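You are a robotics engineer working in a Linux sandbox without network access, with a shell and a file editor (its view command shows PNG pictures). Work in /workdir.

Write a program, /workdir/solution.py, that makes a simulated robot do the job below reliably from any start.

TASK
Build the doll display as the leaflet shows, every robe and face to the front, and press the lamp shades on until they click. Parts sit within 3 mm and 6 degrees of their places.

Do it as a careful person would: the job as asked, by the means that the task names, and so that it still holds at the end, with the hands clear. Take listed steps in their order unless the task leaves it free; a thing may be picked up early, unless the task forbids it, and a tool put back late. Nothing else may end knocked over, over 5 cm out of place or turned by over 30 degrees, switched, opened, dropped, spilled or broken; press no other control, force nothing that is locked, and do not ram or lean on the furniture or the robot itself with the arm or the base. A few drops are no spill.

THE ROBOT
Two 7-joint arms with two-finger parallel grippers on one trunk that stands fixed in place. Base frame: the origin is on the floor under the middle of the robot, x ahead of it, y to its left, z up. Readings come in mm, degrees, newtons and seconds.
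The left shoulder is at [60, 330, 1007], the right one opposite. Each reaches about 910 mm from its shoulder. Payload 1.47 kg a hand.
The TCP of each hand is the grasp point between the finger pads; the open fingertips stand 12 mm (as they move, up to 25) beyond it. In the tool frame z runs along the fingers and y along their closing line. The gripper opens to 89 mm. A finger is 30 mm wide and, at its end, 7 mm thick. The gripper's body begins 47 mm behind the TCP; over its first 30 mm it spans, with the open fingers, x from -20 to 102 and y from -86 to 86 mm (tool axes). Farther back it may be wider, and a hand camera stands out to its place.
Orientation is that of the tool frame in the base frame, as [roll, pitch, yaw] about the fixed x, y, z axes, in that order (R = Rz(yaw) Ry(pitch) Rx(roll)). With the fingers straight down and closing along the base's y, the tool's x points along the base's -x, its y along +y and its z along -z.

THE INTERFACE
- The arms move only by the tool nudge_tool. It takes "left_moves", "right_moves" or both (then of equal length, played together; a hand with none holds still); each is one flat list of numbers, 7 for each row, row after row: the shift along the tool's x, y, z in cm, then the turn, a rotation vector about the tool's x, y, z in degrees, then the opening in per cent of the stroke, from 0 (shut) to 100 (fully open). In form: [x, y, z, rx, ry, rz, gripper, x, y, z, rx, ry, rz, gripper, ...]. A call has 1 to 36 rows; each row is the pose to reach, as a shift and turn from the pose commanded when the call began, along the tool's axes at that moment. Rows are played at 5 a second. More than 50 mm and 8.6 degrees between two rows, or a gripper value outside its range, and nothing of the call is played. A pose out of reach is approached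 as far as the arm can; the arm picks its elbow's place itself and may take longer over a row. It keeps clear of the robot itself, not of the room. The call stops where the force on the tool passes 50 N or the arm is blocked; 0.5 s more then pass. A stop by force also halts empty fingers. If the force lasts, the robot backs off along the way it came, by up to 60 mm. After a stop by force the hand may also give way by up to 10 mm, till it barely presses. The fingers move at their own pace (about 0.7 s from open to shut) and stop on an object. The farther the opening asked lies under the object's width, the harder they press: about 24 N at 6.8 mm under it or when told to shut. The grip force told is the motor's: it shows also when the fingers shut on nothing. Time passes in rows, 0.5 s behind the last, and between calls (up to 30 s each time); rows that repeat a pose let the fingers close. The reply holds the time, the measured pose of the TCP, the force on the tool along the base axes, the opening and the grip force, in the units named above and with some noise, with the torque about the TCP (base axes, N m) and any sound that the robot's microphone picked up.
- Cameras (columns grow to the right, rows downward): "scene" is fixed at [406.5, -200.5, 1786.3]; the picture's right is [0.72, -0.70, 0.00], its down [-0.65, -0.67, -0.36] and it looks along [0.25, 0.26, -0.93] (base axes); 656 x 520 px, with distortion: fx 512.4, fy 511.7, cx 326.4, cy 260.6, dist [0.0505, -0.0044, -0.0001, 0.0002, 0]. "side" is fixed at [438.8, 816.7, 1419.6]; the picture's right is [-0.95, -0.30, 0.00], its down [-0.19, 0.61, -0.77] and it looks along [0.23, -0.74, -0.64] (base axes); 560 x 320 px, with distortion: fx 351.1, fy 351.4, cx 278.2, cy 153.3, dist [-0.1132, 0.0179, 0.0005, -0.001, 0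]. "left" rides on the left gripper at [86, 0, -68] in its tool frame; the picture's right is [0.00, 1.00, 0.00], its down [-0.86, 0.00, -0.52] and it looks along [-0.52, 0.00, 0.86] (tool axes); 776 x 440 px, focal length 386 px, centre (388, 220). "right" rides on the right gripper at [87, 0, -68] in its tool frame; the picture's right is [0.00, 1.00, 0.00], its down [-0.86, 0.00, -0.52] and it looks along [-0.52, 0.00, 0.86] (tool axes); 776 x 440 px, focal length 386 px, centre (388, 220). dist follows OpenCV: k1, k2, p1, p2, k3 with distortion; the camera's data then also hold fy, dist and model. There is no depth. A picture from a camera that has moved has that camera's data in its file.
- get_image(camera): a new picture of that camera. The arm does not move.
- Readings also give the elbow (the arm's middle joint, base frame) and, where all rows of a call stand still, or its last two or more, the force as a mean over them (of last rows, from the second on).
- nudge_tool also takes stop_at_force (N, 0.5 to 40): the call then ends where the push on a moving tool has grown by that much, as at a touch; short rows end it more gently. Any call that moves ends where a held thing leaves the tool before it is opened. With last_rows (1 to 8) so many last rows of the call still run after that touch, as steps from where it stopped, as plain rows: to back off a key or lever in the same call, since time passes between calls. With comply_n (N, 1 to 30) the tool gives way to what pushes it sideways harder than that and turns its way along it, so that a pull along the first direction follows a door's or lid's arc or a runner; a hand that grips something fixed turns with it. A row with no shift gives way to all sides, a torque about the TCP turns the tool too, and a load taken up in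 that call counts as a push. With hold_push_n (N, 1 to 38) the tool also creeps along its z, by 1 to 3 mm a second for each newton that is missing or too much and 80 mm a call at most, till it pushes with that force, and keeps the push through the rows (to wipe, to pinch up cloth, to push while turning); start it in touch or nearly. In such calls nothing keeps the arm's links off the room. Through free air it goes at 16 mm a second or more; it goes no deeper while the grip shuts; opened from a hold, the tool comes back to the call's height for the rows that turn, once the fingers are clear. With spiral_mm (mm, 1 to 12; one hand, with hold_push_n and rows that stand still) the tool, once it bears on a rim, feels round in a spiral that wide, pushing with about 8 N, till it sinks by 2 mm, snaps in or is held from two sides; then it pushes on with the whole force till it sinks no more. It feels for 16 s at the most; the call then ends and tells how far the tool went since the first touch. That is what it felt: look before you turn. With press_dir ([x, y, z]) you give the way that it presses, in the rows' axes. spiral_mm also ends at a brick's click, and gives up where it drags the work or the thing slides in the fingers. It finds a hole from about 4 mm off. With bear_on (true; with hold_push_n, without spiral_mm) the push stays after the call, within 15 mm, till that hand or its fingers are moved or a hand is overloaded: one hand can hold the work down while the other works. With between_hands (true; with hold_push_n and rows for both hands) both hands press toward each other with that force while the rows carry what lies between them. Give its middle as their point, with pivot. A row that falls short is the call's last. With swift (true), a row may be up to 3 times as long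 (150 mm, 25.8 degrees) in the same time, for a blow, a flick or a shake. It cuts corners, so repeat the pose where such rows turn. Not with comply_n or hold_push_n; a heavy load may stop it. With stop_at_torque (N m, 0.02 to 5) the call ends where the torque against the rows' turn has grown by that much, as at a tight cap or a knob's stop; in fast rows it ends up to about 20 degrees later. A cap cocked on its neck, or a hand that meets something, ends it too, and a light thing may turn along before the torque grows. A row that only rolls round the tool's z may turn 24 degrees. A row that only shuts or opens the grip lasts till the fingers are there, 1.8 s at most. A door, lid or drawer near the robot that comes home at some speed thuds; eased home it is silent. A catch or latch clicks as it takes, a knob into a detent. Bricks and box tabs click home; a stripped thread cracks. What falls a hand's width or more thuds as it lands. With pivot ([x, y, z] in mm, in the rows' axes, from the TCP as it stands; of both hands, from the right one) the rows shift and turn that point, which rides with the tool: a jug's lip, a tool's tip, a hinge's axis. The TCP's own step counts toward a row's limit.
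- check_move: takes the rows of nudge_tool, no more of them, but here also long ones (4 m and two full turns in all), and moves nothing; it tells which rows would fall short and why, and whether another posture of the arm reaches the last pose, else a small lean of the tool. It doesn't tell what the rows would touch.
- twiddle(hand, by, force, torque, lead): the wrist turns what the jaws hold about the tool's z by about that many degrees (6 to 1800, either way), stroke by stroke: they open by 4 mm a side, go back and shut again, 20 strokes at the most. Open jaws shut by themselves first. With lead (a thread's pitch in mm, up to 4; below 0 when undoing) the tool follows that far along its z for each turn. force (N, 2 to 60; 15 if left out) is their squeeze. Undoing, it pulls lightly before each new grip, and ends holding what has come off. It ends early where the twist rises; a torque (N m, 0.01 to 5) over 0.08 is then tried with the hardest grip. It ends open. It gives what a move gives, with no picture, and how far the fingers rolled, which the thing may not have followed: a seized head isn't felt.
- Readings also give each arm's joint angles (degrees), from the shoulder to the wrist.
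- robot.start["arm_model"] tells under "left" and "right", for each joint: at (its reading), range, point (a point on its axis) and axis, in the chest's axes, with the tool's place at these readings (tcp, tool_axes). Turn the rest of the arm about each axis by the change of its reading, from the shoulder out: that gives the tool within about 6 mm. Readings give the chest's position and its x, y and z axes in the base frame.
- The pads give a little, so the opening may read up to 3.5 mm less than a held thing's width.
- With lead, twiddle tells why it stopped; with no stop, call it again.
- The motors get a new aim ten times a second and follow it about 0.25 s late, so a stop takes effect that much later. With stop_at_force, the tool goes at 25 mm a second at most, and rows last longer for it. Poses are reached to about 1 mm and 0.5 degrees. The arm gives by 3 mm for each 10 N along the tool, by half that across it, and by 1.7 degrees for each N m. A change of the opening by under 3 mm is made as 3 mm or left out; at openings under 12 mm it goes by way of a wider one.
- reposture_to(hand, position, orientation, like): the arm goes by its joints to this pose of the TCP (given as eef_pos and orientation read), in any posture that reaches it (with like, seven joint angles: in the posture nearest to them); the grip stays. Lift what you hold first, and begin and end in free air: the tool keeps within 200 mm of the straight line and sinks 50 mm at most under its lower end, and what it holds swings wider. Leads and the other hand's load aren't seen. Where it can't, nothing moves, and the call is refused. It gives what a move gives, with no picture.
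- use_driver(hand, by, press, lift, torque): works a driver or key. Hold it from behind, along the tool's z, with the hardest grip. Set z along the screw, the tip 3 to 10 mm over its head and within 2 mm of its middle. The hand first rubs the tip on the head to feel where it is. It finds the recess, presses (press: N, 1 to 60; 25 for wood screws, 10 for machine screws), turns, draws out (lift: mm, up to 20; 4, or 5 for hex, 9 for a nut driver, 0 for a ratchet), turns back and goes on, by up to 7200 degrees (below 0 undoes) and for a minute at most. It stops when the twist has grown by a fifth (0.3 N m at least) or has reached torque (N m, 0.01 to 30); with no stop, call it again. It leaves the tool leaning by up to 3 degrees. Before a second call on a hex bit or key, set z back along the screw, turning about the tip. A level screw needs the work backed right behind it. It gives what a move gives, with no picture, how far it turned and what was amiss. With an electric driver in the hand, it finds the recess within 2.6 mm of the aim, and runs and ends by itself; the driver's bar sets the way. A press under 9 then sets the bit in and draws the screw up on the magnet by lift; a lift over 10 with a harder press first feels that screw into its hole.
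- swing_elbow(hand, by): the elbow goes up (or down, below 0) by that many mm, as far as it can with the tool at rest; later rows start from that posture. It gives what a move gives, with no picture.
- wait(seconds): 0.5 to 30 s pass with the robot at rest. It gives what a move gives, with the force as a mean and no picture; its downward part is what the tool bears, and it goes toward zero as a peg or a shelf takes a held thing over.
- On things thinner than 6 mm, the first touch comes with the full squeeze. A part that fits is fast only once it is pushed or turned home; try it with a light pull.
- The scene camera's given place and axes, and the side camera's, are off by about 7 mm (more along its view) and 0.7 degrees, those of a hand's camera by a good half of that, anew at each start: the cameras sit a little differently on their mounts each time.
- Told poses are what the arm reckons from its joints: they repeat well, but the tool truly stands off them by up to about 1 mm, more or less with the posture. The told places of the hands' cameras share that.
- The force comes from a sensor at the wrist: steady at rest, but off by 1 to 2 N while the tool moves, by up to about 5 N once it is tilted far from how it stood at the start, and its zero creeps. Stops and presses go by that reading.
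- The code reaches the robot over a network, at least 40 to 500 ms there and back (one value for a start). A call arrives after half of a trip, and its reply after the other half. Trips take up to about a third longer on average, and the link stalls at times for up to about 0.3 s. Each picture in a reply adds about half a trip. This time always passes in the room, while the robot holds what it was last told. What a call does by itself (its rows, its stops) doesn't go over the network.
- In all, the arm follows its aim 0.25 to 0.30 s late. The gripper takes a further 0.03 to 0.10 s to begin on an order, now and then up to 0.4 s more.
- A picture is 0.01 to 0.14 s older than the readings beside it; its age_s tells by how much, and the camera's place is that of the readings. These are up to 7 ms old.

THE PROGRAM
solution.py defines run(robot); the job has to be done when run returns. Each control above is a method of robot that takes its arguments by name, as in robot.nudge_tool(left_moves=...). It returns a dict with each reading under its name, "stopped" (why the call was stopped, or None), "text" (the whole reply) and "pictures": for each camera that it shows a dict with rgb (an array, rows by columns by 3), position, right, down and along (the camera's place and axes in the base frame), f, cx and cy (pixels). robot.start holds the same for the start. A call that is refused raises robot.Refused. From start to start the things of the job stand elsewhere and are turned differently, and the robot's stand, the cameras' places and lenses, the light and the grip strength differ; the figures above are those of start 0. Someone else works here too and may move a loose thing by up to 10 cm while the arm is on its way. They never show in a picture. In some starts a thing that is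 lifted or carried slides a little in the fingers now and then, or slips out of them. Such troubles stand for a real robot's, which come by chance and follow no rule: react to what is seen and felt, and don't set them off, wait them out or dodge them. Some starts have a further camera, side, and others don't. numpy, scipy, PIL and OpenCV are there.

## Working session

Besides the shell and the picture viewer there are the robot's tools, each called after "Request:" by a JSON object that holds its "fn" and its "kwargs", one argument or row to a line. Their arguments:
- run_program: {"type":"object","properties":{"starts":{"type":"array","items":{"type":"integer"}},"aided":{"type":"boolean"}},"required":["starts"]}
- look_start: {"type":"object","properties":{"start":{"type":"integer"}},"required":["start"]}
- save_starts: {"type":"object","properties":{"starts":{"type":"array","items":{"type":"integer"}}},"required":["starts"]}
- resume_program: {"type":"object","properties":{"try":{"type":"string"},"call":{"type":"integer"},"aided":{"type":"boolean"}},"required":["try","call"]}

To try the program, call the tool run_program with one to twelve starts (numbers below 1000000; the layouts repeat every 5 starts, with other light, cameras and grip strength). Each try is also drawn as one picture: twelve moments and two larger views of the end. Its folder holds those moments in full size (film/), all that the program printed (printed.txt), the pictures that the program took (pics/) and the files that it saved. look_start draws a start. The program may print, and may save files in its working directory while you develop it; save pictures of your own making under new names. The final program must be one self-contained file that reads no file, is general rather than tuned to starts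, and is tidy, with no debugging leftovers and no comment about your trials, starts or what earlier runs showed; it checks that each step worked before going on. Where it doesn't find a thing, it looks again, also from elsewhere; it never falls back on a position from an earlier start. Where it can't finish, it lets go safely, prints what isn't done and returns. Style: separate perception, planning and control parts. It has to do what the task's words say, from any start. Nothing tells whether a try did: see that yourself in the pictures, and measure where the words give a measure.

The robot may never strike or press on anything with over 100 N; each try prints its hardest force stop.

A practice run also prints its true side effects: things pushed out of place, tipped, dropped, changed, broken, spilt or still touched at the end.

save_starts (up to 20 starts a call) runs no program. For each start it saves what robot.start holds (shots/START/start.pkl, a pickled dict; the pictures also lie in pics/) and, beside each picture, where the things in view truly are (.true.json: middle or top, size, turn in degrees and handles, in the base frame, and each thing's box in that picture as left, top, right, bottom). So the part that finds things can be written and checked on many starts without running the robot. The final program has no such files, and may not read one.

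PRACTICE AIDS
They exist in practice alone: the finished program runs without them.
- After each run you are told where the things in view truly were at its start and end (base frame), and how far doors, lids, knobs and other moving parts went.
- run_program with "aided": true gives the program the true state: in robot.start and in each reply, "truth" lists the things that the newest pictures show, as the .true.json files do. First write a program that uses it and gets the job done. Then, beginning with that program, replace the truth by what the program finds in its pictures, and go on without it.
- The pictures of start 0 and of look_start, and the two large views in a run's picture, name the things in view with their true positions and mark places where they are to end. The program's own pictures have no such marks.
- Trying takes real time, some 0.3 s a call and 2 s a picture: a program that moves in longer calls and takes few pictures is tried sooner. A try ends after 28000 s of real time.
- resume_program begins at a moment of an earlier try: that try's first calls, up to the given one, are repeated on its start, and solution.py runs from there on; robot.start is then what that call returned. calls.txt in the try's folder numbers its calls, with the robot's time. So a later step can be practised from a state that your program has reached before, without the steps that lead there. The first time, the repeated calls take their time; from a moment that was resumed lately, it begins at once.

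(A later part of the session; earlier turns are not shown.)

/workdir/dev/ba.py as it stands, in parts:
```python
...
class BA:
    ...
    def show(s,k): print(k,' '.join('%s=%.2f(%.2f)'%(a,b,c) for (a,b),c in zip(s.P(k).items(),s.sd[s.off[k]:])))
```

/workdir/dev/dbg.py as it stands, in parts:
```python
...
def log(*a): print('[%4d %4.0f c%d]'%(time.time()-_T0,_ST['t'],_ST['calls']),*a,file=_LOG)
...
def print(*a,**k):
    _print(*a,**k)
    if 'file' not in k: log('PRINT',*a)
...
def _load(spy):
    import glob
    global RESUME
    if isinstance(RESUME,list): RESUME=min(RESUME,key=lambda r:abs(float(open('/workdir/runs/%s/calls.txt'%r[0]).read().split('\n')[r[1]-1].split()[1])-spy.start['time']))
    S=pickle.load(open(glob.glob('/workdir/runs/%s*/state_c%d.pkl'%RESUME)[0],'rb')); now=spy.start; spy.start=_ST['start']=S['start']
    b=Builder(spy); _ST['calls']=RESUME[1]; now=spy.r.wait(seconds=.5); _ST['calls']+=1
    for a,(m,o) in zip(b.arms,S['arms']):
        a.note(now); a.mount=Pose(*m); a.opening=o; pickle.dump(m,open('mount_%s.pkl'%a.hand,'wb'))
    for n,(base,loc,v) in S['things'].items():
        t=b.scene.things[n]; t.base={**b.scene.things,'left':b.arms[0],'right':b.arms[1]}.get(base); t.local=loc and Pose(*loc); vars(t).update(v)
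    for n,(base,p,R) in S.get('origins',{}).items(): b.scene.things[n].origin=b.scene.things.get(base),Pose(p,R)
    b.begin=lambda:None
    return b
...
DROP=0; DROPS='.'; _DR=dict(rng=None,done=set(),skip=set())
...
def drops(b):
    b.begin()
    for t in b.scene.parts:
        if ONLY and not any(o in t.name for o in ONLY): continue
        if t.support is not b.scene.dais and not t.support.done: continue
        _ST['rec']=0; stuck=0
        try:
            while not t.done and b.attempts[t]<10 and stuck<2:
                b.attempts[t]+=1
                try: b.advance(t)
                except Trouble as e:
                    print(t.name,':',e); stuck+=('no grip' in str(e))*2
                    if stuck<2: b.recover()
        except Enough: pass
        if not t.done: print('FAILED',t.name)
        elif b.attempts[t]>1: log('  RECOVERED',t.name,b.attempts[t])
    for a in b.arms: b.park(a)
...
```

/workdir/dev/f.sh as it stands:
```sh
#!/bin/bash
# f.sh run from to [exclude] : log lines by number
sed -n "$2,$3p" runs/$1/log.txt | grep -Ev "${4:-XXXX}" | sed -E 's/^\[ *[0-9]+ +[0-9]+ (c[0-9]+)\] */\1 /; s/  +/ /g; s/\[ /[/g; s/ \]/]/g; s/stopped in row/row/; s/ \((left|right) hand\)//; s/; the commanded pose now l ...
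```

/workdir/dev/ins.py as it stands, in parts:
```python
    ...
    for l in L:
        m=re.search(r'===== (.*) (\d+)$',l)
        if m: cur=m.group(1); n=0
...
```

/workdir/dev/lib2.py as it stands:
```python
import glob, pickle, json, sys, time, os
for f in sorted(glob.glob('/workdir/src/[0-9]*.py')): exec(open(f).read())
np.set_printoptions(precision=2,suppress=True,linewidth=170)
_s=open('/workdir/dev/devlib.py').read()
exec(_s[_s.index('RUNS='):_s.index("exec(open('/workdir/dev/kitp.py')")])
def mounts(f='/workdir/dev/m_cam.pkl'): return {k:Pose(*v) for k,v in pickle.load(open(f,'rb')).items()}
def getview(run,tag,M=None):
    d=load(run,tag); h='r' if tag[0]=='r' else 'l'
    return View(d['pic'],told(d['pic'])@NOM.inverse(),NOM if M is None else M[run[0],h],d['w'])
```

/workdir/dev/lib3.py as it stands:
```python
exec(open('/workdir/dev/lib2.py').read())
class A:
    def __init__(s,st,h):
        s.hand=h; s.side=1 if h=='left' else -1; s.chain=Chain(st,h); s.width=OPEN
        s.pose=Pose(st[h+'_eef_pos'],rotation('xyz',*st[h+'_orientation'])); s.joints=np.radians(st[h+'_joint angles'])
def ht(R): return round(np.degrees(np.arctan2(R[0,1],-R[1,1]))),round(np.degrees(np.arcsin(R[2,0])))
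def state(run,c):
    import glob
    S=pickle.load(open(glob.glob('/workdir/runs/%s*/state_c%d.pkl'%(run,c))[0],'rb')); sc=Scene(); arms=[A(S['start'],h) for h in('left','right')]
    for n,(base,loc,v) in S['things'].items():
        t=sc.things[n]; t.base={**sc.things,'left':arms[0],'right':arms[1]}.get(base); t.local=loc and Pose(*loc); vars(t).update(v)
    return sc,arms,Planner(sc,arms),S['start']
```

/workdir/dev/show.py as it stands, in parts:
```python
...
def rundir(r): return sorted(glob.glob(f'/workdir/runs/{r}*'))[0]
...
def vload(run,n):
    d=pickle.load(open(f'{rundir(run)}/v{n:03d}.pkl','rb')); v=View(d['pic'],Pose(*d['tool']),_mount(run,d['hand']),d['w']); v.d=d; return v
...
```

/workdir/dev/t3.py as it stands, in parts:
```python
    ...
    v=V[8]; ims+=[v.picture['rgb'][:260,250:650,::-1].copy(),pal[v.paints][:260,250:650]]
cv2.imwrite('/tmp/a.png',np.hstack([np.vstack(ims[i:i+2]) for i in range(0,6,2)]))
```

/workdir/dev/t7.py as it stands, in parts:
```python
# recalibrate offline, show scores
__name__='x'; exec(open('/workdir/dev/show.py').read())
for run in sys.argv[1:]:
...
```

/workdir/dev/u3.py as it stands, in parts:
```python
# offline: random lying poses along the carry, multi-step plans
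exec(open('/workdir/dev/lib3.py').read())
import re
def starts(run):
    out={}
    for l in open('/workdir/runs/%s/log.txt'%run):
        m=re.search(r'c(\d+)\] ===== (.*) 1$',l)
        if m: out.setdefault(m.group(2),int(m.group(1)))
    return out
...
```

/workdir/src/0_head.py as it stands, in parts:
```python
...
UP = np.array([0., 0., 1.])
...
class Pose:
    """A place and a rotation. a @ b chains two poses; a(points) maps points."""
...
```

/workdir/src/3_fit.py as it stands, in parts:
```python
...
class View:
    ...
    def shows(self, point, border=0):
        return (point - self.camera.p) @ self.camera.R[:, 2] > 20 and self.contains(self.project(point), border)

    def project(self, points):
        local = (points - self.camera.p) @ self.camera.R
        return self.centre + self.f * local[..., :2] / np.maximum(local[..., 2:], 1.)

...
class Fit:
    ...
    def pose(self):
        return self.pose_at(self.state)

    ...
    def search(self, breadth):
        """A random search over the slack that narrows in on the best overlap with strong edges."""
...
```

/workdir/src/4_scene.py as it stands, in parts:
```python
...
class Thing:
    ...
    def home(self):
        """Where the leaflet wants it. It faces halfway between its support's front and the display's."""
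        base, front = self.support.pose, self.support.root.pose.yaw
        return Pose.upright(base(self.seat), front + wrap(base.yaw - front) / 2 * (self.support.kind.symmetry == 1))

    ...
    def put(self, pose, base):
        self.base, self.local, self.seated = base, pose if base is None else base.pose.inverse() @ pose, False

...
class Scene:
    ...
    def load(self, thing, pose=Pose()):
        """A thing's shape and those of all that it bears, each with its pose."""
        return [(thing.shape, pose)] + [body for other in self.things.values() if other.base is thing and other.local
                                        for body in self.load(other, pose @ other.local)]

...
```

Request:
{"fn": "run_program", "kwargs": {
  "starts": [53,54,55,56,57,58],
  "aided": true
}}

```text
start 53: the program ran to its end; ended at 3185 s after 2131 calls; force stops 0; side effects: doll body1 on the floor; picture: runs/037_start53/film.png
truly, at the start (base frame, mm): black dais middle [726.0, 59.0, 755.0], turned -92.0 degrees; red step middle [590.0, 74.0, 765.0], turned -90.0 degrees; gold screen leaf middle [755.0, 364.0, 823.0], turned -13.0 degrees; gold screen leaf middle [745.0, 320.0, 823.0], turned -13.0 degrees; gold screen leaf middle [734.0, 269.0, 823.0], turned -13.0 degrees; blue doll body middle [837.0, -155.0, 763.0], turned -102.0 degrees; tall-hatted doll head middle [699.0, -238.0, 779.0], turned -97.0 degrees; purple doll body middle [595.0, -248.0, 763.0], turned -92.0 degrees; crowned doll head middle [699.0, -182.0, 773.0], turned -79.0 degrees; pink doll body middle [833.0, -251.0, 760.0], turned -71.0 degrees; bare doll head middle [751.0, -266.0, 771.0], turned -106.0 degrees; yellow doll body middle [564.0, -107.0, 760.0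], turned -111.0 degrees; bare doll head middle [751.0, -154.0, 771.0], turned -70.0 degrees; green doll body middle [602.0, -359.0, 760.0], turned -91.0 degrees; bare doll head middle [751.0, -210.0, 771.0], turned -88.0 degrees; black lamp stem middle [548.0, 341.0, 785.0], turned -83.0 degrees
truly, at the end (base frame, mm): black dais middle [726.0, 59.0, 755.0], turned -92.0 degrees; red step middle [752.0, 58.0, 785.0], turned -92.0 degrees; gold screen leaf middle [755.0, 364.0, 823.0], turned -13.0 degrees; gold screen leaf middle [745.0, 320.0, 823.0], turned -13.0 degrees; gold screen leaf middle [734.0, 269.0, 823.0], turned -13.0 degrees; blue doll body middle [567.0, -8.0, 763.0], turned 34.0 degrees; tall-hatted doll head middle [699.0, -238.0, 779.0], turned -97.0 degrees; purple doll body middle [220.0, 371.0, 23.0], turned -118.0 degrees; crowned doll head middle [699.0, -182.0, 773.0], turned -79.0 degrees; pink doll body middle [682.0, 121.0, 780.0], turned -92.0 degrees; bare doll head middle [751.0, -265.0, 771.0], turned -106.0 degrees; yellow doll body middle [680.0, 61.0, 780.0], turned -92.0 degrees; bare doll head middle [682.0, 122.0, 807.0], turned -92.0 degrees; green doll body middle [678.0, 0.0, 780.0], turned -92.0 degrees; bare doll head middle [648.0, -99.0, 751.0], turned 63.0 degrees; black lamp stem middle [748.0, -52.0, 823.0], turned -62.0 degrees
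blue body : dropped
blue body : the blue body isn't where it was
blue body : the blue body isn't where it was
blue body : the blue body isn't where it was
blue body : the blue body isn't where it was
FAILED blue body
purple body : dropped
purple body : no grip suits it
FAILED purple body
right stem : the right stem isn't where it was
left stem : dropped
right shade : dropped
right shade : the right shade isn't where it was
right shade : the right shade isn't where it was
right shade : the right shade isn't where it was
right shade : the right shade isn't where it was
FAILED right shade
middle bare head : dropped
middle bare head : the middle bare head isn't where it was
middle bare head : the middle bare head isn't where it was
middle bare head : the middle bare head isn't where it was
middle bare head : the middle bare head isn't where it was
FAILED middle bare head
right bare head : it can't be made out
right bare head : it can't be made out
right bare head : it can't be made out
right bare head : it can't be made out
right bare head : it can't be made out
FAILED right bare head
pink tree : it didn't go in

start 54: the program ran to its end; ended at 4111 s after 2697 calls; force stops 0; side effects: doll tree1 is still touched; picture: runs/037_start54/film.png
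truly, at the start (base frame, mm): black dais middle [732.0, 63.0, 755.0], turned -85.0 degrees; red step middle [565.0, 52.0, 765.0], turned -95.0 degrees; gold screen leaf middle [723.0, 369.0, 823.0], turned 1.0 degrees; gold screen leaf middle [724.0, 324.0, 823.0], turned 1.0 degrees; gold screen leaf middle [726.0, 271.0, 823.0], turned 1.0 degrees; blue doll body middle [831.0, -150.0, 763.0], turned -84.0 degrees; tall-hatted doll head middle [694.0, -220.0, 779.0], turned -96.0 degrees; purple doll body middle [601.0, -228.0, 763.0], turned -98.0 degrees; crowned doll head middle [694.0, -164.0, 773.0], turned -78.0 degrees; pink doll body middle [817.0, -225.0, 760.0], turned -68.0 degrees; bare doll head middle [747.0, -248.0, 771.0], turned -105.0 degrees; yellow doll body middle [606.0, -137.0, 760.0], turned -102.0 degrees; bare doll head middle [746.0, -136.0, 771.0], turned -69.0 degrees; green doll body middle [634.0, -334.0, 760.0], turned -74.0 degrees; bare doll head middle [746.0, -192.0, 771.0], turned -87.0 degrees; black lamp stem middle [608.0, 360.0, 785.0], turned -98.0 degrees
truly, at the end (base frame, mm): black dais middle [732.0, 64.0, 755.0], turned -85.0 degrees; red step middle [759.0, 66.0, 785.0], turned 95.0 degrees; gold screen leaf middle [723.0, 369.0, 823.0], turned 1.0 degrees; gold screen leaf middle [724.0, 324.0, 823.0], turned 1.0 degrees; gold screen leaf middle [726.0, 271.0, 823.0], turned 1.0 degrees; blue doll body middle [755.0, 108.0, 823.0], turned -85.0 degrees; tall-hatted doll head middle [736.0, -158.0, 775.0], turned -43.0 degrees; purple doll body middle [763.0, 24.0, 823.0], turned -85.0 degrees; crowned doll head middle [606.0, -75.0, 752.0], turned -2.0 degrees; pink doll body middle [682.0, 119.0, 780.0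], turned -84.0 degrees; bare doll head middle [692.0, 0.0, 807.0], turned -76.0 degrees; yellow doll body middle [594.0, 137.0, 759.0], turned 128.0 degrees; bare doll head middle [701.0, -37.0, 770.0], turned -4.0 degrees; green doll body middle [692.0, 0.0, 780.0], turned -78.0 degrees; bare doll head middle [746.0, -192.0, 771.0], turned -88.0 degrees; black lamp stem middle [769.0, -43.0, 823.0], turned -83.0 degrees
hatted head : dropped
hatted head : the hatted head isn't where it was
hatted head : the hatted head isn't where it was
hatted head : the hatted head isn't where it was
hatted head : the hatted head isn't where it was
FAILED hatted head
crowned head : dropped
crowned head : the crowned head isn't where it was
crowned head : the crowned head isn't where it was
FAILED crowned head
left shade : dropped
left shade : it didn't go in
left shade : it didn't go in
left shade : it didn't go in
left shade : no grip suits it
FAILED left shade
yellow body : the yellow body isn't where it was
yellow body : no grip suits it
FAILED yellow body
green body : dropped
left bare head : dropped
left bare head : the left bare head isn't where it was
left bare head : the left bare head isn't where it was
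left bare head : the left bare head isn't where it was
left bare head : the left bare head isn't where it was
FAILED left bare head
pink tree : it didn't go in
pink tree : it didn't go in
pink tree : it didn't go in
FAILED pink tree

start 55: the program ran to its end; ended at 2070 s after 1450 calls; force stops 0; side effects: doll body0 is still touched; picture: runs/037_start55/film.png
truly, at the start (base frame, mm): black dais middle [715.0, 64.0, 755.0], turned -92.0 degrees; red step middle [560.0, 69.0, 765.0], turned -80.0 degrees; gold screen leaf middle [724.0, 365.0, 823.0], turned -2.0 degrees; gold screen leaf middle [723.0, 320.0, 823.0], turned -2.0 degrees; gold screen leaf middle [722.0, 267.0, 823.0], turned -2.0 degrees; blue doll body middle [823.0, -136.0, 763.0], turned -93.0 degrees; tall-hatted doll head middle [694.0, -215.0, 779.0], turned -94.0 degrees; purple doll body middle [571.0, -243.0, 763.0], turned -109.0 degrees; crowned doll head middle [690.0, -159.0, 773.0], turned -76.0 degrees; pink doll body middle [827.0, -226.0, 760.0], turned -59.0 degrees; bare doll head middle [747.0, -240.0, 771.0], turned -103.0 degrees; yellow doll body middle [557.0, -154.0, 760.0], turned -117.0 degrees; bare doll head middle [741.0, -128.0, 771.0], turned -67.0 degrees; green doll body middle [551.0, -315.0, 760.0], turned -94.0 degrees; bare doll head middle [744.0, -184.0, 771.0], turned -85.0 degrees; black lamp stem middle [594.0, 355.0, 785.0], turned -90.0 degrees
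truly, at the end (base frame, mm): black dais middle [720.0, 77.0, 755.0], turned -92.0 degrees; red step middle [746.0, 76.0, 785.0], turned -92.0 degrees; gold screen leaf middle [724.0, 365.0, 823.0], turned -2.0 degrees; gold screen leaf middle [723.0, 320.0, 823.0], turned -2.0 degrees; gold screen leaf middle [722.0, 267.0, 823.0], turned -2.0 degrees; blue doll body middle [438.0, 402.0, 1054.0], turned -8.0 degrees; tall-hatted doll head middle [694.0, -215.0, 779.0], turned -94.0 degrees; purple doll body middle [571.0, -243.0, 763.0], turned -109.0 degrees; crowned doll head middle [690.0, -159.0, 773.0], turned -76.0 degrees; pink doll body middle [827.0, -226.0, 760.0], turned -59.0 degrees; bare doll head middle [747.0, -240.0, 771.0], turned -103.0 degrees; yellow doll body middle [557.0, -154.0, 760.0], turned -117.0 degrees; bare doll head middle [741.0, -128.0, 771.0], turned -67.0 degrees; green doll body middle [551.0, -315.0, 760.0], turned -94.0 degrees; bare doll head middle [744.0, -184.0, 771.0], turned -85.0 degrees; black lamp stem middle [594.0, 355.0, 785.0], turned -90.0 degrees
blue body : dropped
blue body : no grip suits it
FAILED blue body
purple body : the hand found no way
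purple body : the hand found no way
purple body : the hand found no way
purple body : the hand found no way
purple body : the hand found no way
FAILED purple body
right stem : the hand found no way
right stem : the hand found no way
right stem : the hand found no way
right stem : the hand found no way
right stem : the hand found no way
FAILED right stem
left stem : the hand found no way
left stem : the hand found no way
left stem : the hand found no way
left stem : the hand found no way
left stem : the hand found no way
FAILED left stem
pink body : the hand found no way
pink body : the hand found no way
pink body : the hand found no way
pink body : the hand found no way
pink body : the hand found no way
FAILED pink body
yellow body : the hand found no way
yellow body : the hand found no way
yellow body : the hand found no way
yellow body : the hand found no way
yellow body : the hand found no way
FAILED yellow body
green body : the hand found no way
green body : the hand found no way
green body : the hand found no way
green body : the hand found no way
green body : the hand found no way
FAILED green body
green tree : the hand found no way
green tree : the hand found no way
green tree : the hand found no way
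green tree : the hand found no way
green tree : the hand found no way
FAILED green tree
pink tree : the hand found no way
pink tree : the hand found no way
pink tree : the hand found no way
pink tree : the hand found no way
pink tree : the hand found no way
FAILED pink tree

start 56: the program ran to its end; ended at 2741 s after 1805 calls; force stops 0; side effects: none; picture: runs/037_start56/film.png
truly, at the start (base frame, mm): black dais middle [729.0, 48.0, 755.0], turned -88.0 degrees; red step middle [563.0, 41.0, 765.0], turned -97.0 degrees; gold screen leaf middle [702.0, 354.0, 823.0], turned 4.0 degrees; gold screen leaf middle [705.0, 309.0, 823.0], turned 4.0 degrees; gold screen leaf middle [709.0, 256.0, 823.0], turned 4.0 degrees; blue doll body middle [822.0, -155.0, 763.0], turned -72.0 degrees; tall-hatted doll head middle [694.0, -243.0, 779.0], turned -94.0 degrees; purple doll body middle [614.0, -245.0, 763.0], turned -119.0 degrees; crowned doll head middle [691.0, -187.0, 773.0], turned -76.0 degrees; pink doll body middle [814.0, -265.0, 760.0], turned -77.0 degrees; bare doll head middle [748.0, -268.0, 771.0], turned -103.0 degrees; yellow doll body middle [558.0, -162.0, 760.0], turned -117.0 degrees; bare doll head middle [741.0, -156.0, 771.0], turned -67.0 degrees; green doll body middle [624.0, -327.0, 760.0], turned -97.0 degrees; bare doll head middle [745.0, -212.0, 771.0], turned -85.0 degrees; black lamp stem middle [568.0, 281.0, 785.0], turned -109.0 degrees
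truly, at the end (base frame, mm): black dais middle [729.0, 48.0, 755.0], turned -88.0 degrees; red step middle [755.0, 50.0, 785.0], turned 93.0 degrees; gold screen leaf middle [702.0, 354.0, 823.0], turned 4.0 degrees; gold screen leaf middle [705.0, 309.0, 823.0], turned 4.0 degrees; gold screen leaf middle [709.0, 256.0, 823.0], turned 4.0 degrees; blue doll body middle [753.0, 92.0, 823.0], turned -87.0 degrees; tall-hatted doll head middle [711.0, 80.0, 771.0], turned 38.0 degrees; purple doll body middle [757.0, 8.0, 823.0], turned -86.0 degrees; crowned doll head middle [717.0, -71.0, 772.0], turned 6.0 degrees; pink doll body middle [680.0, 106.0, 780.0], turned -87.0 degrees; bare doll head middle [686.0, -13.0, 807.0], turned -87.0 degrees; yellow doll body middle [683.0, 47.0, 780.0], turned -88.0 degrees; bare doll head middle [739.0, -118.0, 754.0], turned 166.0 degrees; green doll body middle [686.0, -14.0, 780.0], turned -86.0 degrees; bare doll head middle [683.0, 46.0, 807.0], turned -86.0 degrees; black lamp stem middle [760.0, -60.0, 823.0], turned -83.0 degrees
blue body : dropped
hatted head : dropped
hatted head : the hatted head isn't where it was
hatted head : the hatted head isn't where it was
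hatted head : the hatted head isn't where it was
hatted head : the hatted head isn't where it was
FAILED hatted head
crowned head : dropped
crowned head : no grip suits it
FAILED crowned head
left stem : dropped
left stem : no grip suits it
FAILED left stem
green body : it didn't go in
left bare head : dropped
left bare head : the left bare head isn't where it was
left bare head : the left bare head isn't where it was
left bare head : no grip suits it
FAILED left bare head
middle bare head : dropped
green tree : the green tree isn't where it was
pink tree : dropped
pink tree : the pink tree isn't where it was
pink tree : it can't be made out
FAILED pink tree

start 57: the program ran to its end; ended at 1415 s after 939 calls; force stops 0; side effects: none; picture: runs/037_start57/film.png
truly, at the start (base frame, mm): black dais middle [735.0, 65.0, 755.0], turned -91.0 degrees; red step middle [598.0, 92.0, 765.0], turned -91.0 degrees; gold screen leaf middle [724.0, 360.0, 823.0], turned -1.0 degrees; gold screen leaf middle [723.0, 315.0, 823.0], turned -1.0 degrees; gold screen leaf middle [723.0, 262.0, 823.0], turned -1.0 degrees; blue doll body middle [816.0, -135.0, 763.0], turned -77.0 degrees; tall-hatted doll head middle [697.0, -220.0, 779.0], turned -95.0 degrees; purple doll body middle [555.0, -256.0, 763.0], turned -88.0 degrees; crowned doll head middle [695.0, -164.0, 773.0], turned -77.0 degrees; pink doll body middle [812.0, -273.0, 760.0], turned -70.0 degrees; bare doll head middle [750.0, -247.0, 771.0], turned -104.0 degrees; yellow doll body middle [560.0, -112.0, 760.0], turned -123.0 degrees; bare doll head middle [747.0, -135.0, 771.0], turned -68.0 degrees; green doll body middle [634.0, -318.0, 760.0], turned -95.0 degrees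; bare doll head middle [748.0, -191.0, 771.0], turned -86.0 degrees; black lamp stem middle [538.0, 328.0, 785.0], turned -81.0 degrees
truly, at the end (base frame, mm): black dais middle [735.0, 65.0, 755.0], turned -91.0 degrees; red step middle [761.0, 64.0, 785.0], turned -91.0 degrees; gold screen leaf middle [724.0, 360.0, 823.0], turned -1.0 degrees; gold screen leaf middle [723.0, 315.0, 823.0], turned -1.0 degrees; gold screen leaf middle [723.0, 262.0, 823.0], turned -1.0 degrees; blue doll body middle [762.0, 106.0, 823.0], turned -90.0 degrees; tall-hatted doll head middle [763.0, 106.0, 863.0], turned -92.0 degrees; purple doll body middle [544.0, 6.0, 763.0], turned -111.0 degrees; crowned doll head middle [695.0, -164.0, 773.0], turned -77.0 degrees; pink doll body middle [690.0, 126.0, 780.0], turned -91.0 degrees; bare doll head middle [750.0, -247.0, 771.0], turned -104.0 degrees; yellow doll body middle [688.0, 66.0, 780.0], turned -90.0 degrees; bare doll head middle [690.0, 127.0, 807.0], turned -90.0 degrees; green doll body middle [563.0, -239.0, 759.0], turned -90.0 degrees; bare doll head middle [688.0, 66.0, 807.0], turned -91.0 degrees; black lamp stem middle [654.0, 285.0, 761.0], turned 166.0 degrees
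purple body : stopped in row 17 (right hand): the held thing left the tool; the commanded pose is now the measured one
purple body : no grip suits it
FAILED purple body
left stem : dropped
left stem : no grip suits it
FAILED left stem
green body : dropped
green body : it isn't in the fingers
green body : it can't be made out
FAILED green body

start 58: the program ran to its end; ended at 2241 s after 1226 calls; force stops 0; side effects: doll shade1 on the floor; picture: runs/037_start58/film.png
truly, at the start (base frame, mm): black dais middle [726.0, 59.0, 755.0], turned -92.0 degrees; red step middle [590.0, 74.0, 765.0], turned -90.0 degrees; gold screen leaf middle [755.0, 364.0, 823.0], turned -13.0 degrees; gold screen leaf middle [745.0, 320.0, 823.0], turned -13.0 degrees; gold screen leaf middle [734.0, 269.0, 823.0], turned -13.0 degrees; blue doll body middle [837.0, -155.0, 763.0], turned -102.0 degrees; tall-hatted doll head middle [699.0, -238.0, 779.0], turned -97.0 degrees; purple doll body middle [595.0, -248.0, 763.0], turned -92.0 degrees; crowned doll head middle [699.0, -182.0, 773.0], turned -79.0 degrees; pink doll body middle [833.0, -251.0, 760.0], turned -71.0 degrees; bare doll head middle [751.0, -266.0, 771.0], turned -106.0 degrees; yellow doll body middle [564.0, -107.0, 760.0], turned -111.0 degrees; bare doll head middle [751.0, -154.0, 771.0], turned -70.0 degrees; green doll body middle [602.0, -359.0, 760.0], turned -91.0 degrees; bare doll head middle [751.0, -210.0, 771.0], turned -88.0 degrees; black lamp stem middle [548.0, 341.0, 785.0], turned -83.0 degrees
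truly, at the end (base frame, mm): black dais middle [726.0, 59.0, 755.0], turned -92.0 degrees; red step middle [752.0, 58.0, 785.0], turned -92.0 degrees; gold screen leaf middle [755.0, 364.0, 823.0], turned -13.0 degrees; gold screen leaf middle [745.0, 321.0, 823.0], turned -13.0 degrees; gold screen leaf middle [734.0, 269.0, 823.0], turned -13.0 degrees; blue doll body middle [754.0, 100.0, 823.0], turned -92.0 degrees; tall-hatted doll head middle [754.0, 99.0, 863.0], turned -94.0 degrees; purple doll body middle [750.0, 16.0, 823.0], turned -91.0 degrees; crowned doll head middle [750.0, 16.0, 856.0], turned -153.0 degrees; pink doll body middle [833.0, -251.0, 760.0], turned -71.0 degrees; bare doll head middle [751.0, -266.0, 771.0], turned -106.0 degrees; yellow doll body middle [680.0, 61.0, 780.0], turned -91.0 degrees; bare doll head middle [751.0, -154.0, 771.0], turned -70.0 degrees; green doll body middle [677.0, 1.0, 780.0], turned -92.0 degrees; bare doll head middle [680.0, 61.0, 807.0], turned -91.0 degrees; black lamp stem middle [747.0, -53.0, 823.0], turned -66.0 degrees
crowned head : dropped
left shade : dropped
left shade : the fingers met something
left shade : the fingers met something
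left shade : the left shade isn't where it was
left shade : the left shade isn't where it was
FAILED left shade
right shade : dropped
right shade : the right shade isn't where it was
right shade : the right shade isn't where it was
right shade : the right shade isn't where it was
right shade : the right shade isn't where it was
FAILED right shade
pink body : no grip suits it
FAILED pink body
yellow body : dropped
right bare head : no grip suits it
FAILED right bare head
green tree : dropped
pink tree : dropped
```

```bash
cd /workdir; cat > dev/dg.py <<'E'
# digest of drops: dg.py run [name]
import sys,re,glob
for d in sorted(glob.glob('runs/%s*'%sys.argv[1])):
    cur=None; out=[]
    for i,l in enumerate(open(d+'/log.txt'),1):
        l=re.sub(r'\s+',' ',l).replace('[ ','[').replace(' ]',']'); c=re.search(r' (c\d+)\] (.*)',l)
        if not c: continue
        c,l=c.groups()
        m=re.match(r'===== (.*) (\d+)',l)
        if m:
            if m.group(1)!=cur:
                if len(out)>2 and any('PRINT' in o or o.startswith('!') for o in out) and (len(sys.argv)<3 or re.search(sys.argv[2],cur)): print(d[-2:],' '.join(out)[:int(sys.argv[3]) if len(sys.argv)>3 else 420])
                cur=m.group(1); out=['L%d %s %s:'%(i,c,cur)]
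            continue
        if not cur: continue
        l=re.sub(r'(-?\d+)\.\d*',r'\1',l)
        if l.startswith('DROP'): out.append('!DROP'+l[l.index('['):].strip())
        elif l.startswith('find '+cur): out.append('F'+(l[l.index('['):].strip() if 'True' in l else 'x'))
        elif l.startswith('find') and 'False' in l: out.append('(lost %s)'%l[5:-7])
        elif l.startswith('PRINT'): out.append('!'+l.split(': ')[-1].replace(cur,'')[:22].strip().replace(' ','_'))
        elif l.startswith('SHOVE'): out.append('SHOVE'+('x' if 'NONE' in l else ''))
        elif l.startswith('RECOVERED'): out.append('OK')
    if len(out)>2 and any(o.startswith('!') for o in out): print(d[-2:],' '.join(out)[:420])
E
python3 dev/dg.py 037_start5[34678]
```

```text
53 L65 c77 blue body: !DROP[723 69 823] !dropped F[760 69 825] [-179 9 -175] !the__isn't_where_it_wa F[575 -3 767] [-94 -42 167] !the__isn't_where_it_wa Fx !the__isn't_where_it_wa Fx !the__isn't_where_it_wa !PRINT_FAILED
53 L322 c406 purple body: !DROP[708 16 821] !dropped F[688 -27 783] [179 2 1] !no_grip_suits_it !PRINT_FAILED
53 L400 c504 right stem: !the__isn't_where_it_wa (lost blue body) F[547 340 749] [0 0 -174] OK
53 L486 c607 left stem: !DROP[644 220 795] !dropped (lost purple body) F[585 251 752] [106 -82 68] OK
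53 L586 c732 right shade: !DROP[751 -216 811] !dropped (lost purple body) F[797 -269 740] [0 0 8] !the__isn't_where_it_wa (lost purple body) F[796 -268 740] [0 0 6] !the__isn't_where_it_wa (lost purple body) F[796 -267 740] [0 0 7] !the__isn't_where_it_wa (lost purple body) F[797 -268 740] [0 0 7] !the__isn't_where_it_wa !PRINT_FAILED
53 L867 c1083 middle bare head: !DROP[659 3 813] !dropped (lost blue body) Fx !the__isn't_where_it_wa Fx !the__isn't_where_it_wa (lost purple body) Fx !the__isn't_where_it_wa (lost blue body) (lost purple body) Fx !the__isn't_where_it_wa !PRINT_FAILED
53 L1037 c1344 right bare head: !it_can't_be_made_out (lost purple body) (lost middle bare head) !it_can't_be_made_out (lost purple body) (lost middle bare head) !it_can't_be_made_out (lost blue body) (lost purple body) (lost middle bare head) !it_can't_be_made_out (lost purple body) (lost middle bare head) !it_can't_be_made_out !PRINT_FAILED
53 L1250 c1657 pink tree: !it_didn't_go_in (lost stem block) (lost purple body) (lost right leaf) (lost left leaf) (lost middle leaf) (lost middle bare head) OK
54 L113 c133 hatted head: !DROP[707 -113 813] !dropped Fx !the__isn't_where_it_wa Fx !the__isn't_where_it_wa Fx !the__isn't_where_it_wa Fx !the__isn't_where_it_wa !PRINT_FAILED
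54 L302 c389 crowned head: !DROP[635 -67 839] !dropped Fx !the__isn't_where_it_wa Fx !the__isn't_where_it_wa F[909 -274 761] [97 -14 -8] SHOVE Fx SHOVE !PRINT_FAILED
54 L532 c698 left shade: !DROP[716 154 866] !dropped (lost crowned head) F[720 48 779] [127 75 -77] !it_didn't_go_in (lost rack) (lost stem block) (lost right leaf) (lost left leaf) (lost middle leaf) (lost green tree) (lost pink tree) !it_didn't_go_in (lost stem block) (lost right leaf) (lost left leaf) (lost middle leaf) (lost green tree) (lost pink tree) !it_didn't_go_in (lost left leaf) (lost middle leaf) (lost gree
54 L1110 c1346 yellow body: !the__isn't_where_it_wa F[603 126 746] [72 -47 -114] SHOVEx !no_grip_suits_it !PRINT_FAILED
54 L1235 c1495 green body: !DROP[643 -169 775] !dropped (lost yellow body) F[638 -213 740] [0 0 13] OK
54 L1306 c1586 left bare head: !DROP[670 -12 809] !dropped Fx !the__isn't_where_it_wa Fx !the__isn't_where_it_wa Fx !the__isn't_where_it_wa Fx !the__isn't_where_it_wa !PRINT_FAILED
54 L1522 c1890 pink tree: !it_didn't_go_in (lost rack) (lost stem block) (lost right leaf) (lost left leaf) (lost middle leaf) (lost left bare head) !it_didn't_go_in (lost left bare head) !it_didn't_go_in (lost left bare head) !PRINT_FAILED
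56 L110 c130 blue body: !DROP[781 -58 812] !dropped F[824 -161 774] [130 21 -35] OK
56 L240 c286 hatted head: !DROP[708 47 842] !dropped Fx !the__isn't_where_it_wa Fx !the__isn't_where_it_wa Fx !the__isn't_where_it_wa Fx !the__isn't_where_it_wa !PRINT_FAILED
56 L429 c535 crowned head: !DROP[729 -21 852] !dropped (lost hatted head) F[909 -208 783] [165 -14 -6] SHOVEx !no_grip_suits_it !PRINT_FAILED
56 L506 c633 left stem: !DROP[691 172 811] !dropped (lost hatted head) F[629 208 752] [-93 22 -92] SHOVEx !no_grip_suits_it !PRINT_FAILED
56 L643 c791 green body: !it_didn't_go_in (lost hatted head) (lost crowned head) (lost left shade) (lost middle bare head) (lost right bare head) OK
56 L856 c1019 left bare head: !DROP[664 -122 784] !dropped (lost hatted head) (lost crowned head) Fx !the__isn't_where_it_wa (lost hatted head) Fx !the__isn't_where_it_wa (lost hatted head) F[746 -100 766] [-144 51 108] SHOVEx !no_grip_suits_it !PRINT_FAILED
56 L983 c1207 middle bare head: !DROP[654 -59 794] !dropped (lost hatted head) (lost crowned head) F[606 -54 742] [-67 21 -167] OK
56 L1133 c1379 green tree: !the__isn't_where_it_wa (lost hatted head) (lost crowned head) F[789 390 740] [0 0 -26] OK
56 L1232 c1506 pink tree: !DROP[616 26 770] !dropped (lost hatted head) (lost crowned head) F[597 74 752] [83 -0 -7] !the__isn't_where_it_wa (lost hatted head) (lost crowned head) F[895 -237 815] [-165 -32 -2] SHOVE (lost hatted head) (lost crowned head) F[891 -269 816] [-168 27 169] !it_can't_be_made_out (lost hatted head) (lost crowned head) F[901 -257 807] [140 -31 110] SHOVE !PRINT_FAILED
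57 L89 c106 purple body: !the_held_thing_left_th F[687 7 786] [-179 6 72] !no_grip_suits_it !PRINT_FAILED
57 L197 c236 left stem: !DROP[657 230 798] !dropped F[622 275 745] [-65 5 -71] SHOVEx !no_grip_suits_it !PRINT_FAILED
57 L325 c386 green body: !DROP[667 -28 801] !dropped F[556 -101 767] [165 61 48] !it_isn't_in_the_finger F[535 -118 764] [178 72 -161] !it_can't_be_made_out F[543 -240 763] [161 74 160] !PRINT_FAILED
58 L136 c154 crowned head: !DROP[701 -141 791] !dropped F[698 -183 748] [0 0 15] OK
58 L257 c309 left shade: !DROP[663 -118 809] !dropped F[943 -346 839] [140 -45 -141] !the_fingers_met_someth Fx !the_fingers_met_someth Fx !the__isn't_where_it_wa F[945 -344 838] [140 -45 -142] !the__isn't_where_it_wa !PRINT_FAILED
58 L432 c570 right shade: !DROP[768 -280 807] !dropped Fx !the__isn't_where_it_wa Fx !the__isn't_where_it_wa Fx !the__isn't_where_it_wa Fx !the__isn't_where_it_wa !PRINT_FAILED
58 L606 c824 pink body: SHOVEx !no_grip_suits_it !PRINT_FAILED
58 L611 c824 yellow body: !DROP[622 18 772] !dropped (lost right shade) F[600 -27 740] [0 0 -13] OK
58 L729 c975 right bare head: !no_grip_suits_it !PRINT_FAILED
58 L733 c975 green tree: !DROP[651 348 762] !dropped F[664 406 751] [82 -1 2] OK
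58 L846 c1119 pink tree: !DROP[621 15 771] !dropped (lost right shade) F[619 75 749] [0 50 31] OK
```

```bash
cd /workdir && cat > dev/tr.py <<'E'
# tr.py run key v0 v1 : truth of a thing through the views
import sys,pickle
last=None
for n in range(int(sys.argv[3]),int(sys.argv[4])+1):
    T=pickle.load(open('runs/%s/v%03d.pkl'%(sys.argv[1],n),'rb'))['truth']; T=T.get('things') if isinstance(T,dict) else T
    L=[(t['centre'],t['foot_top_z'],t['yaw'],t['tilt']) for t in T or [] if sys.argv[2] in t['name']]
    if L and L!=last: print(n,*L); last=L
E
cat dev/show.py | head -30; W=170 dev/f.sh 037_start57 89 135 "fit (dais|rack|head|stem|.*leaf|.*bare|green|pink|yellow|crown|hatt|.*stem|.*shade)|fingers|nudge l" | grep -v look; grep -n "look" runs/037_start57/log.txt | sed -n '22,40p' | awk '{print $6,$7}' | tr '\n' ' '; python3 dev/tr.py 037_start57 purple 24 60
```

```text
# show.py run n[,n..] [scale] [cols]: views with the fits made on them ; n:name crops to that thing
exec(open('/workdir/dev/lib2.py').read())
def rundir(r): return sorted(glob.glob(f'/workdir/runs/{r}*'))[0]
@lru_cache(None)
def _mount(run,h): return Pose(*pickle.load(open(f"{rundir(run)}/mount_{h}.pkl",'rb')))
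def vload(run,n):
    d=pickle.load(open(f'{rundir(run)}/v{n:03d}.pkl','rb')); v=View(d['pic'],Pose(*d['tool']),_mount(run,d['hand']),d['w']); v.d=d; return v
def fits(run):
    f=open(rundir(run)+'/fits.pkl','rb'); L=[]
    while True:
        try: L.append(pickle.load(f))
        except EOFError: return L
def scene_of(v):
    sc=Scene()
    for t in sc.things.values(): t.local=None; t.base=None
    for n,(p,R,b) in v.d['state'].items(): sc.things[n].put(Pose(p,R),None)
    return sc
if __name__=='__main__':
    run=sys.argv[1]; F=fits(run); ims=[]; scale=float(sys.argv[3]) if len(sys.argv)>3 else 1; size=None
    for a in sys.argv[2].split(','):
        n,_,name=a.partition(':'); n=int(n); v=vload(run,n); sc=scene_of(v); it={}
        for nm,ns,p,R,s in F:
            if n in ns and name in nm and (nm not in it or ns[-1]==n): it[nm]=(Outline(sc.things[nm].shape,Pose(p,R),v,sc.bodies(sc.things[nm])),Pose(p,R))
        im=draw(v,list(it.values()),4 if name else scale,15 if name else None); size=size or (name and 500)
        cv2.putText(im,a,(5,25),0,.8,(0,255,255),2); ims.append(im)
    mont(ims,int(sys.argv[4]) if len(sys.argv)>4 else 2,size=size or None)
c106 ===== purple body 1
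c106 plan purple body right (19,45) (17,45) step [760.1 22.2 800.] -1.5 grip [-4.5 -1.5 28.3] [180. -45. 18.]
c106 plan purple body right (19,45) (17,45) step [760.1 22.2 800.] -1.5 grip [-4.5 -1.5 28.3] [180. -45. 18.]
c112 fit purple body [25] OK 0.92/195 d [0.3 0.3 0.] [-0. -0. -0.] at [555.1 -256. 740.] [-0. -0. 0.9] TRUE d[-0.1 0.] foot 740 yaw 2 tilt 0
c115 fit purple body [26] OK 0.90/254 d [-0. -0.1 0.] [-0. -0. -0.1] at [555.1 -256.1 740.] [-0. -0. 0.9] TRUE d[-0.1 0.1] foot 740 yaw 2 tilt 0
c118 lifted [0. 0.4 -0.7]
c119 fit purple body held [27] OK 0.88/227 d [0.2 0. 0.1] [0.1 -0.5 -0.] at [555.2 -256.2 759.] [0.1 -0.5 0.8] TRUE d[-0. 0.2] foot 759 yaw 2 tilt 0
c122 nudge r 17 {} [717.1 10.4 849.5] F [0. 0.6 -0.3] w31.9 row 17: the held thing left the tool
c122 PRINT purple body : row 17: the held thing left the tool; the commanded pose is now the measured one
c126 nudge r 6 {saf8} [716.5 10.3 870.2] F [-0.1 0.4 -0.5] w40.0 
c177 find purple body True [687.9 7.1 786.2] [-179.7 6.9 72.3]
22 r 23 r 24 r 25 r 26 r 27 r 28 l 29 l 30 l 31 l 32 l 33 l 34 r 35 r 36 r 37 r 38 r 39 r 40 r 24 ([555.0, -256.0, 763.0], [740.0, 787.0], -88.0, 0)
27 ([555.0, -256.0, 782.0], [759.0, 806.0], -88.0, 0)
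28 ([688.0, 6.0, 783.0], [760.0, 807.0], -97.0, 0)
51 ([689.0, -56.0, 782.0], [743.0, 820.0], 67.0, 103)
52 ([689.0, -59.0, 781.0], [740.0, 821.0], 68.0, 106)
```

```bash
cd /workdir && cat > dev/fall.py <<'E'
# cases of fallen things: (run, name, state call, tour views)
exec(open('/workdir/dev/lib3.py').read())
_s=open('/workdir/dev/show.py').read(); exec(_s[_s.index('def rundir'):_s.index("if __name__")])
import re
def cases(pat):
    out=[]
    for d in sorted(glob.glob('/workdir/runs/%s'%pat)):
        L=open(d+'/log.txt').read().split('\n'); cur=None
        for i,l in enumerate(L):
            m=re.search(r'===== (.*) \d+$',l); cur=m.group(1) if m else cur
            if re.search(r'PRINT.*(: dropped|left the tool|stopped on its way)',l):
                c=int(re.search(r'c(\d+)\]',l).group(1)); vs=[]
                for k in L[i+1:]:
                    m=re.search(r'\] +look (\d+)',k)
                    if m: vs.append(int(m.group(1)))
                    elif '=====' in k: break
                if len(vs)>=6: out.append((os.path.basename(d),cur,c,vs))
    return out
def load_case(case):
    run,name,c,vs=case; sc,arms,pl,st=state(run,c); t=sc.things[name]; t.origin=(t.base,t.local)
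    views=[vload(run,n) for n in vs]; before=pickle.load(open(f'{rundir(run)}/v{vs[0]-1:03d}.pkl','rb'))
    if t.held:
        tool=[l for l in open(rundir(run)+'/log.txt') if 'DROP '+name in l]
        p=np.array(re.search(r'at \[(.*)\]',tool[0]).group(1).split(),float) if tool else t.home.p+30*UP
        t.put(Pose(p),None)
    key={'hatted':'hatted','crowned':'crowned'}.get(name.split()[0],name.split()[0] if 'body' in name else name.split()[-1]); key='bare' if 'bare' in name else key
    truth=None
    for v in views:
        T=v.d['truth']; T=T.get('things') if isinstance(T,dict) else T
        for x in T or []:
            if key in x['name'] and name.split()[-1] in x['name'] and all(np.linalg.norm(o.pose(o.shape.centre)-x['centre'])>8 for o in sc.things.values() if o is not t and o.known): truth=x
    return sc,arms,pl,t,views,truth
if __name__=='__main__':
    C=cases(sys.argv[1]); ims=[]
    for k,case in enumerate(C):
        sc,arms,pl,t,views,truth=load_case(case)
        print(k,case[0][-2:],case[1],truth and (truth['centre'],truth['tilt']))
        if truth and 'head' in case[1]:
            c=np.array(truth['centre']); vs=sorted([v for v in views if v.shows(c,30)],key=lambda v:np.linalg.norm(v.camera.p-c))[:3]
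            for v in vs:
                u,w=v.project(c).astype(int); im=np.pad(v.rgb,((50,50),(50,50),(0,0)))[w:w+100,u:u+100].astype(np.uint8)
                im=cv2.resize(im,(200,200),interpolation=cv2.INTER_CUBIC); cv2.putText(im,str(k),(3,18),0,.6,(0,255,255),2); ims.append(im)
    ims+=[0*ims[0]]*(-len(ims)%6); cv2.imwrite('/tmp/a.png',np.vstack([np.hstack(ims[i:i+6]) for i in range(0,len(ims),6)])[...,::-1])
E
OMP_NUM_THREADS=1 python3 dev/fall.py '037_start5[34678]'
```

```text
0 53 blue body ([763.0, 69.0, 823.0], 0)
1 53 purple body ([688.0, -28.0, 783.0], 0)
2 53 left stem None
3 53 right shade None
4 53 middle bare head ([676.0, -69.0, 770.0], 61)
5 54 hatted head ([733.0, -158.0, 776.0], 87)
6 54 crowned head ([605.0, -76.0, 752.0], 88)
7 54 left shade None
8 54 green body ([638.0, -213.0, 760.0], 0)
9 54 left bare head ([690.0, -43.0, 770.0], 65)
10 56 blue body ([805.0, -171.0, 763.0], 104)
11 56 hatted head ([711.0, 80.0, 771.0], 100)
12 56 crowned head ([698.0, -37.0, 772.0], 94)
13 56 left stem None
14 56 left bare head ([737.0, -117.0, 754.0], 120)
15 56 middle bare head ([607.0, -75.0, 751.0], 71)
16 56 pink tree None
17 57 purple body ([688.0, 6.0, 783.0], 0)
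18 57 left stem ([654.0, 285.0, 761.0], 65)
19 57 green body ([555.0, -112.0, 759.0], 104)
20 58 crowned head ([699.0, -182.0, 773.0], 0)
21 58 left shade None
22 58 right shade None
23 58 yellow body ([600.0, -26.0, 760.0], 0)
24 58 green tree None
25 58 pink tree None
```

View /tmp/a.png

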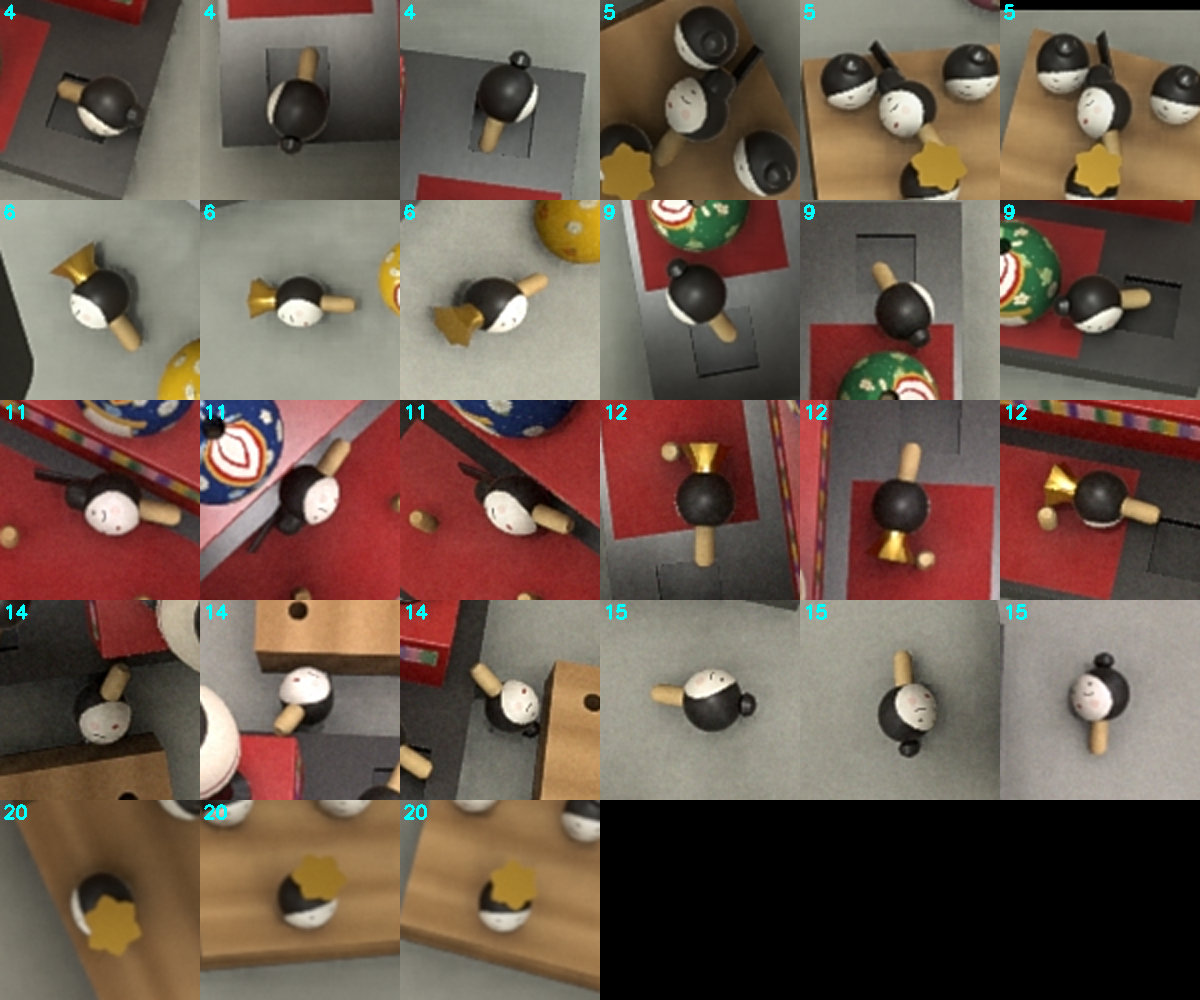

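```bash
cd /workdir && sed -n '/^class Solid/,/^def lathe/p' src/1_solids.py | grep -v '^\s*$' | sed -n '1,22p'; sed -n '/def spots/,/^$/p' src/1_solids.py; sed -n '/^def assembly/,/^$/p' src/1_solids.py; cat dev/t4.py
```

```text
class Solid:
    """A convex piece. tone: the colour direction in which its outline stands out (None: it isn't traced)."""
    def __init__(self, points, paint=None, tone=ANY):
        self.points, self.paint, self.tone = np.asarray(points, float), paint, tone
        self.centre = (self.points.min(0) + self.points.max(0)) / 2
        self.radius = np.linalg.norm(self.points - self.centre, axis=1).max()
        self.normals = FACINGS
        if len(self.points) <= 40:
            self.normals = np.unique(ConvexHull(self.points).equations[:, :3].round(5), axis=0)
        self.offsets = (self.points @ self.normals.T).max(0)
    def distance(self, points):
        return (points @ self.normals.T - self.offsets).max(-1)
    def crossing(self, origins, ways, grow=0.):
        """How far along their ways lines enter and leave the piece, grown by so many mm."""
        rate = ways @ self.normals.T
        at = (self.offsets + grow - origins @ self.normals.T) / np.where(np.abs(rate) < 1e-9, 1e-9, rate)
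        return np.where(rate <= -1e-9, at, -np.inf).max(-1), np.where(rate > -1e-9, at, np.inf).min(-1)
    def surface(self, spacing):
        """Points spread over the piece's faces, and the normals there."""
        hull, random = ConvexHull(self.points), np.random.default_rng(0)
        corners = self.points[hull.simplices]
        area = np.cumsum(np.linalg.norm(np.cross(corners[:, 1] - corners[:, 0], corners[:, 2] - corners[:, 0]), axis=1)) / 2
    def spots(self):
        """Some 200 points of the painted outer surface: places, normals and paints."""
        solids = [solid for solid in self.solids if solid.paint]
        spacing = np.sqrt(sum(ConvexHull(solid.points).area for solid in solids) / 240)
        samples = [solid.surface(spacing) for solid in solids]
        points, normals = (np.concatenate(part) for part in zip(*samples))
        paints = np.repeat([PAINTS.index(solid.paint) for solid in solids], [len(places) for places, _ in samples])
        if self.white:
            paints[self.white(points)] = PAINTS.index('white')
        outer = self.distance(points + 0.2 * normals) > -0.6
        return points[outer], normals[outer], paints[outer]

def assembly(bodies):
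    """One shape from several, each at its pose."""
    return Shape([Solid(pose(solid.points), solid.paint, solid.tone) for shape, pose in bodies for solid in shape.solids],
                 [Mark(pose(mark.points), mark.normals @ pose.R.T, mark.tone, mark.grazing)
                  for shape, pose in bodies for mark in shape.marks])

# survey on saved tours; compare with truth
__name__='x'; exec(open('/workdir/dev/show.py').read())
def truth_of(V):
    L=[]
    for v in V:
        T=v.d['truth']; T=T.get('things') if isinstance(T,dict) else T
        L+=T or []
    return L
for run in sys.argv[1:]:
    V=[vload(run,n) for n in range(1,13)]; sc=Scene(); t0=time.time(); T=truth_of(V); M={}
    _m=sc.merit
    def merit(thing,*a): r=_m(thing,*a); M.setdefault(thing.name,[]).append(r[0]); return r
    sc.merit=merit; out=[]
    for t in sc.things.values():
        ok=sc.find(t,V)
        if not ok: out.append(t.name+' MISSING'); continue
        key={'hatted':'hatted','crowned':'crowned'}.get(t.name.split()[0],t.name.split()[-1]); c=t.pose(t.shape.centre)
        L=[x for x in T if key in x['name'] and np.linalg.norm(np.array(x['centre'])-c)<25]
        if L:
            d=np.linalg.norm(np.array(L[0]['centre'][:2])-c[:2]); y=0 if t.kind.symmetry==SPINS else wrap(L[0]['yaw']+90-t.pose.yaw,360/t.kind.symmetry)
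            if d>(5 if t.kind is LEAF else 2) or (abs(y)>6 and 'head' not in t.name) or not t.seated: out.append('%s d%.1f yaw%.0f %s'%(t.name,d,y,t.seated))
    low=sorted((max(v),k) for k,v in M.items())[:3]; second=max((sorted(v)[-2],k) for k,v in M.items() if len(v)>1 and not sc.things[k].holder and k not in('left shade','dais'))
    print(run,'%.0fs'%(time.time()-t0),out,' low:',['%s %.2f'%(k,v) for v,k in low],'2nd %.2f %s'%second,flush=True)
```

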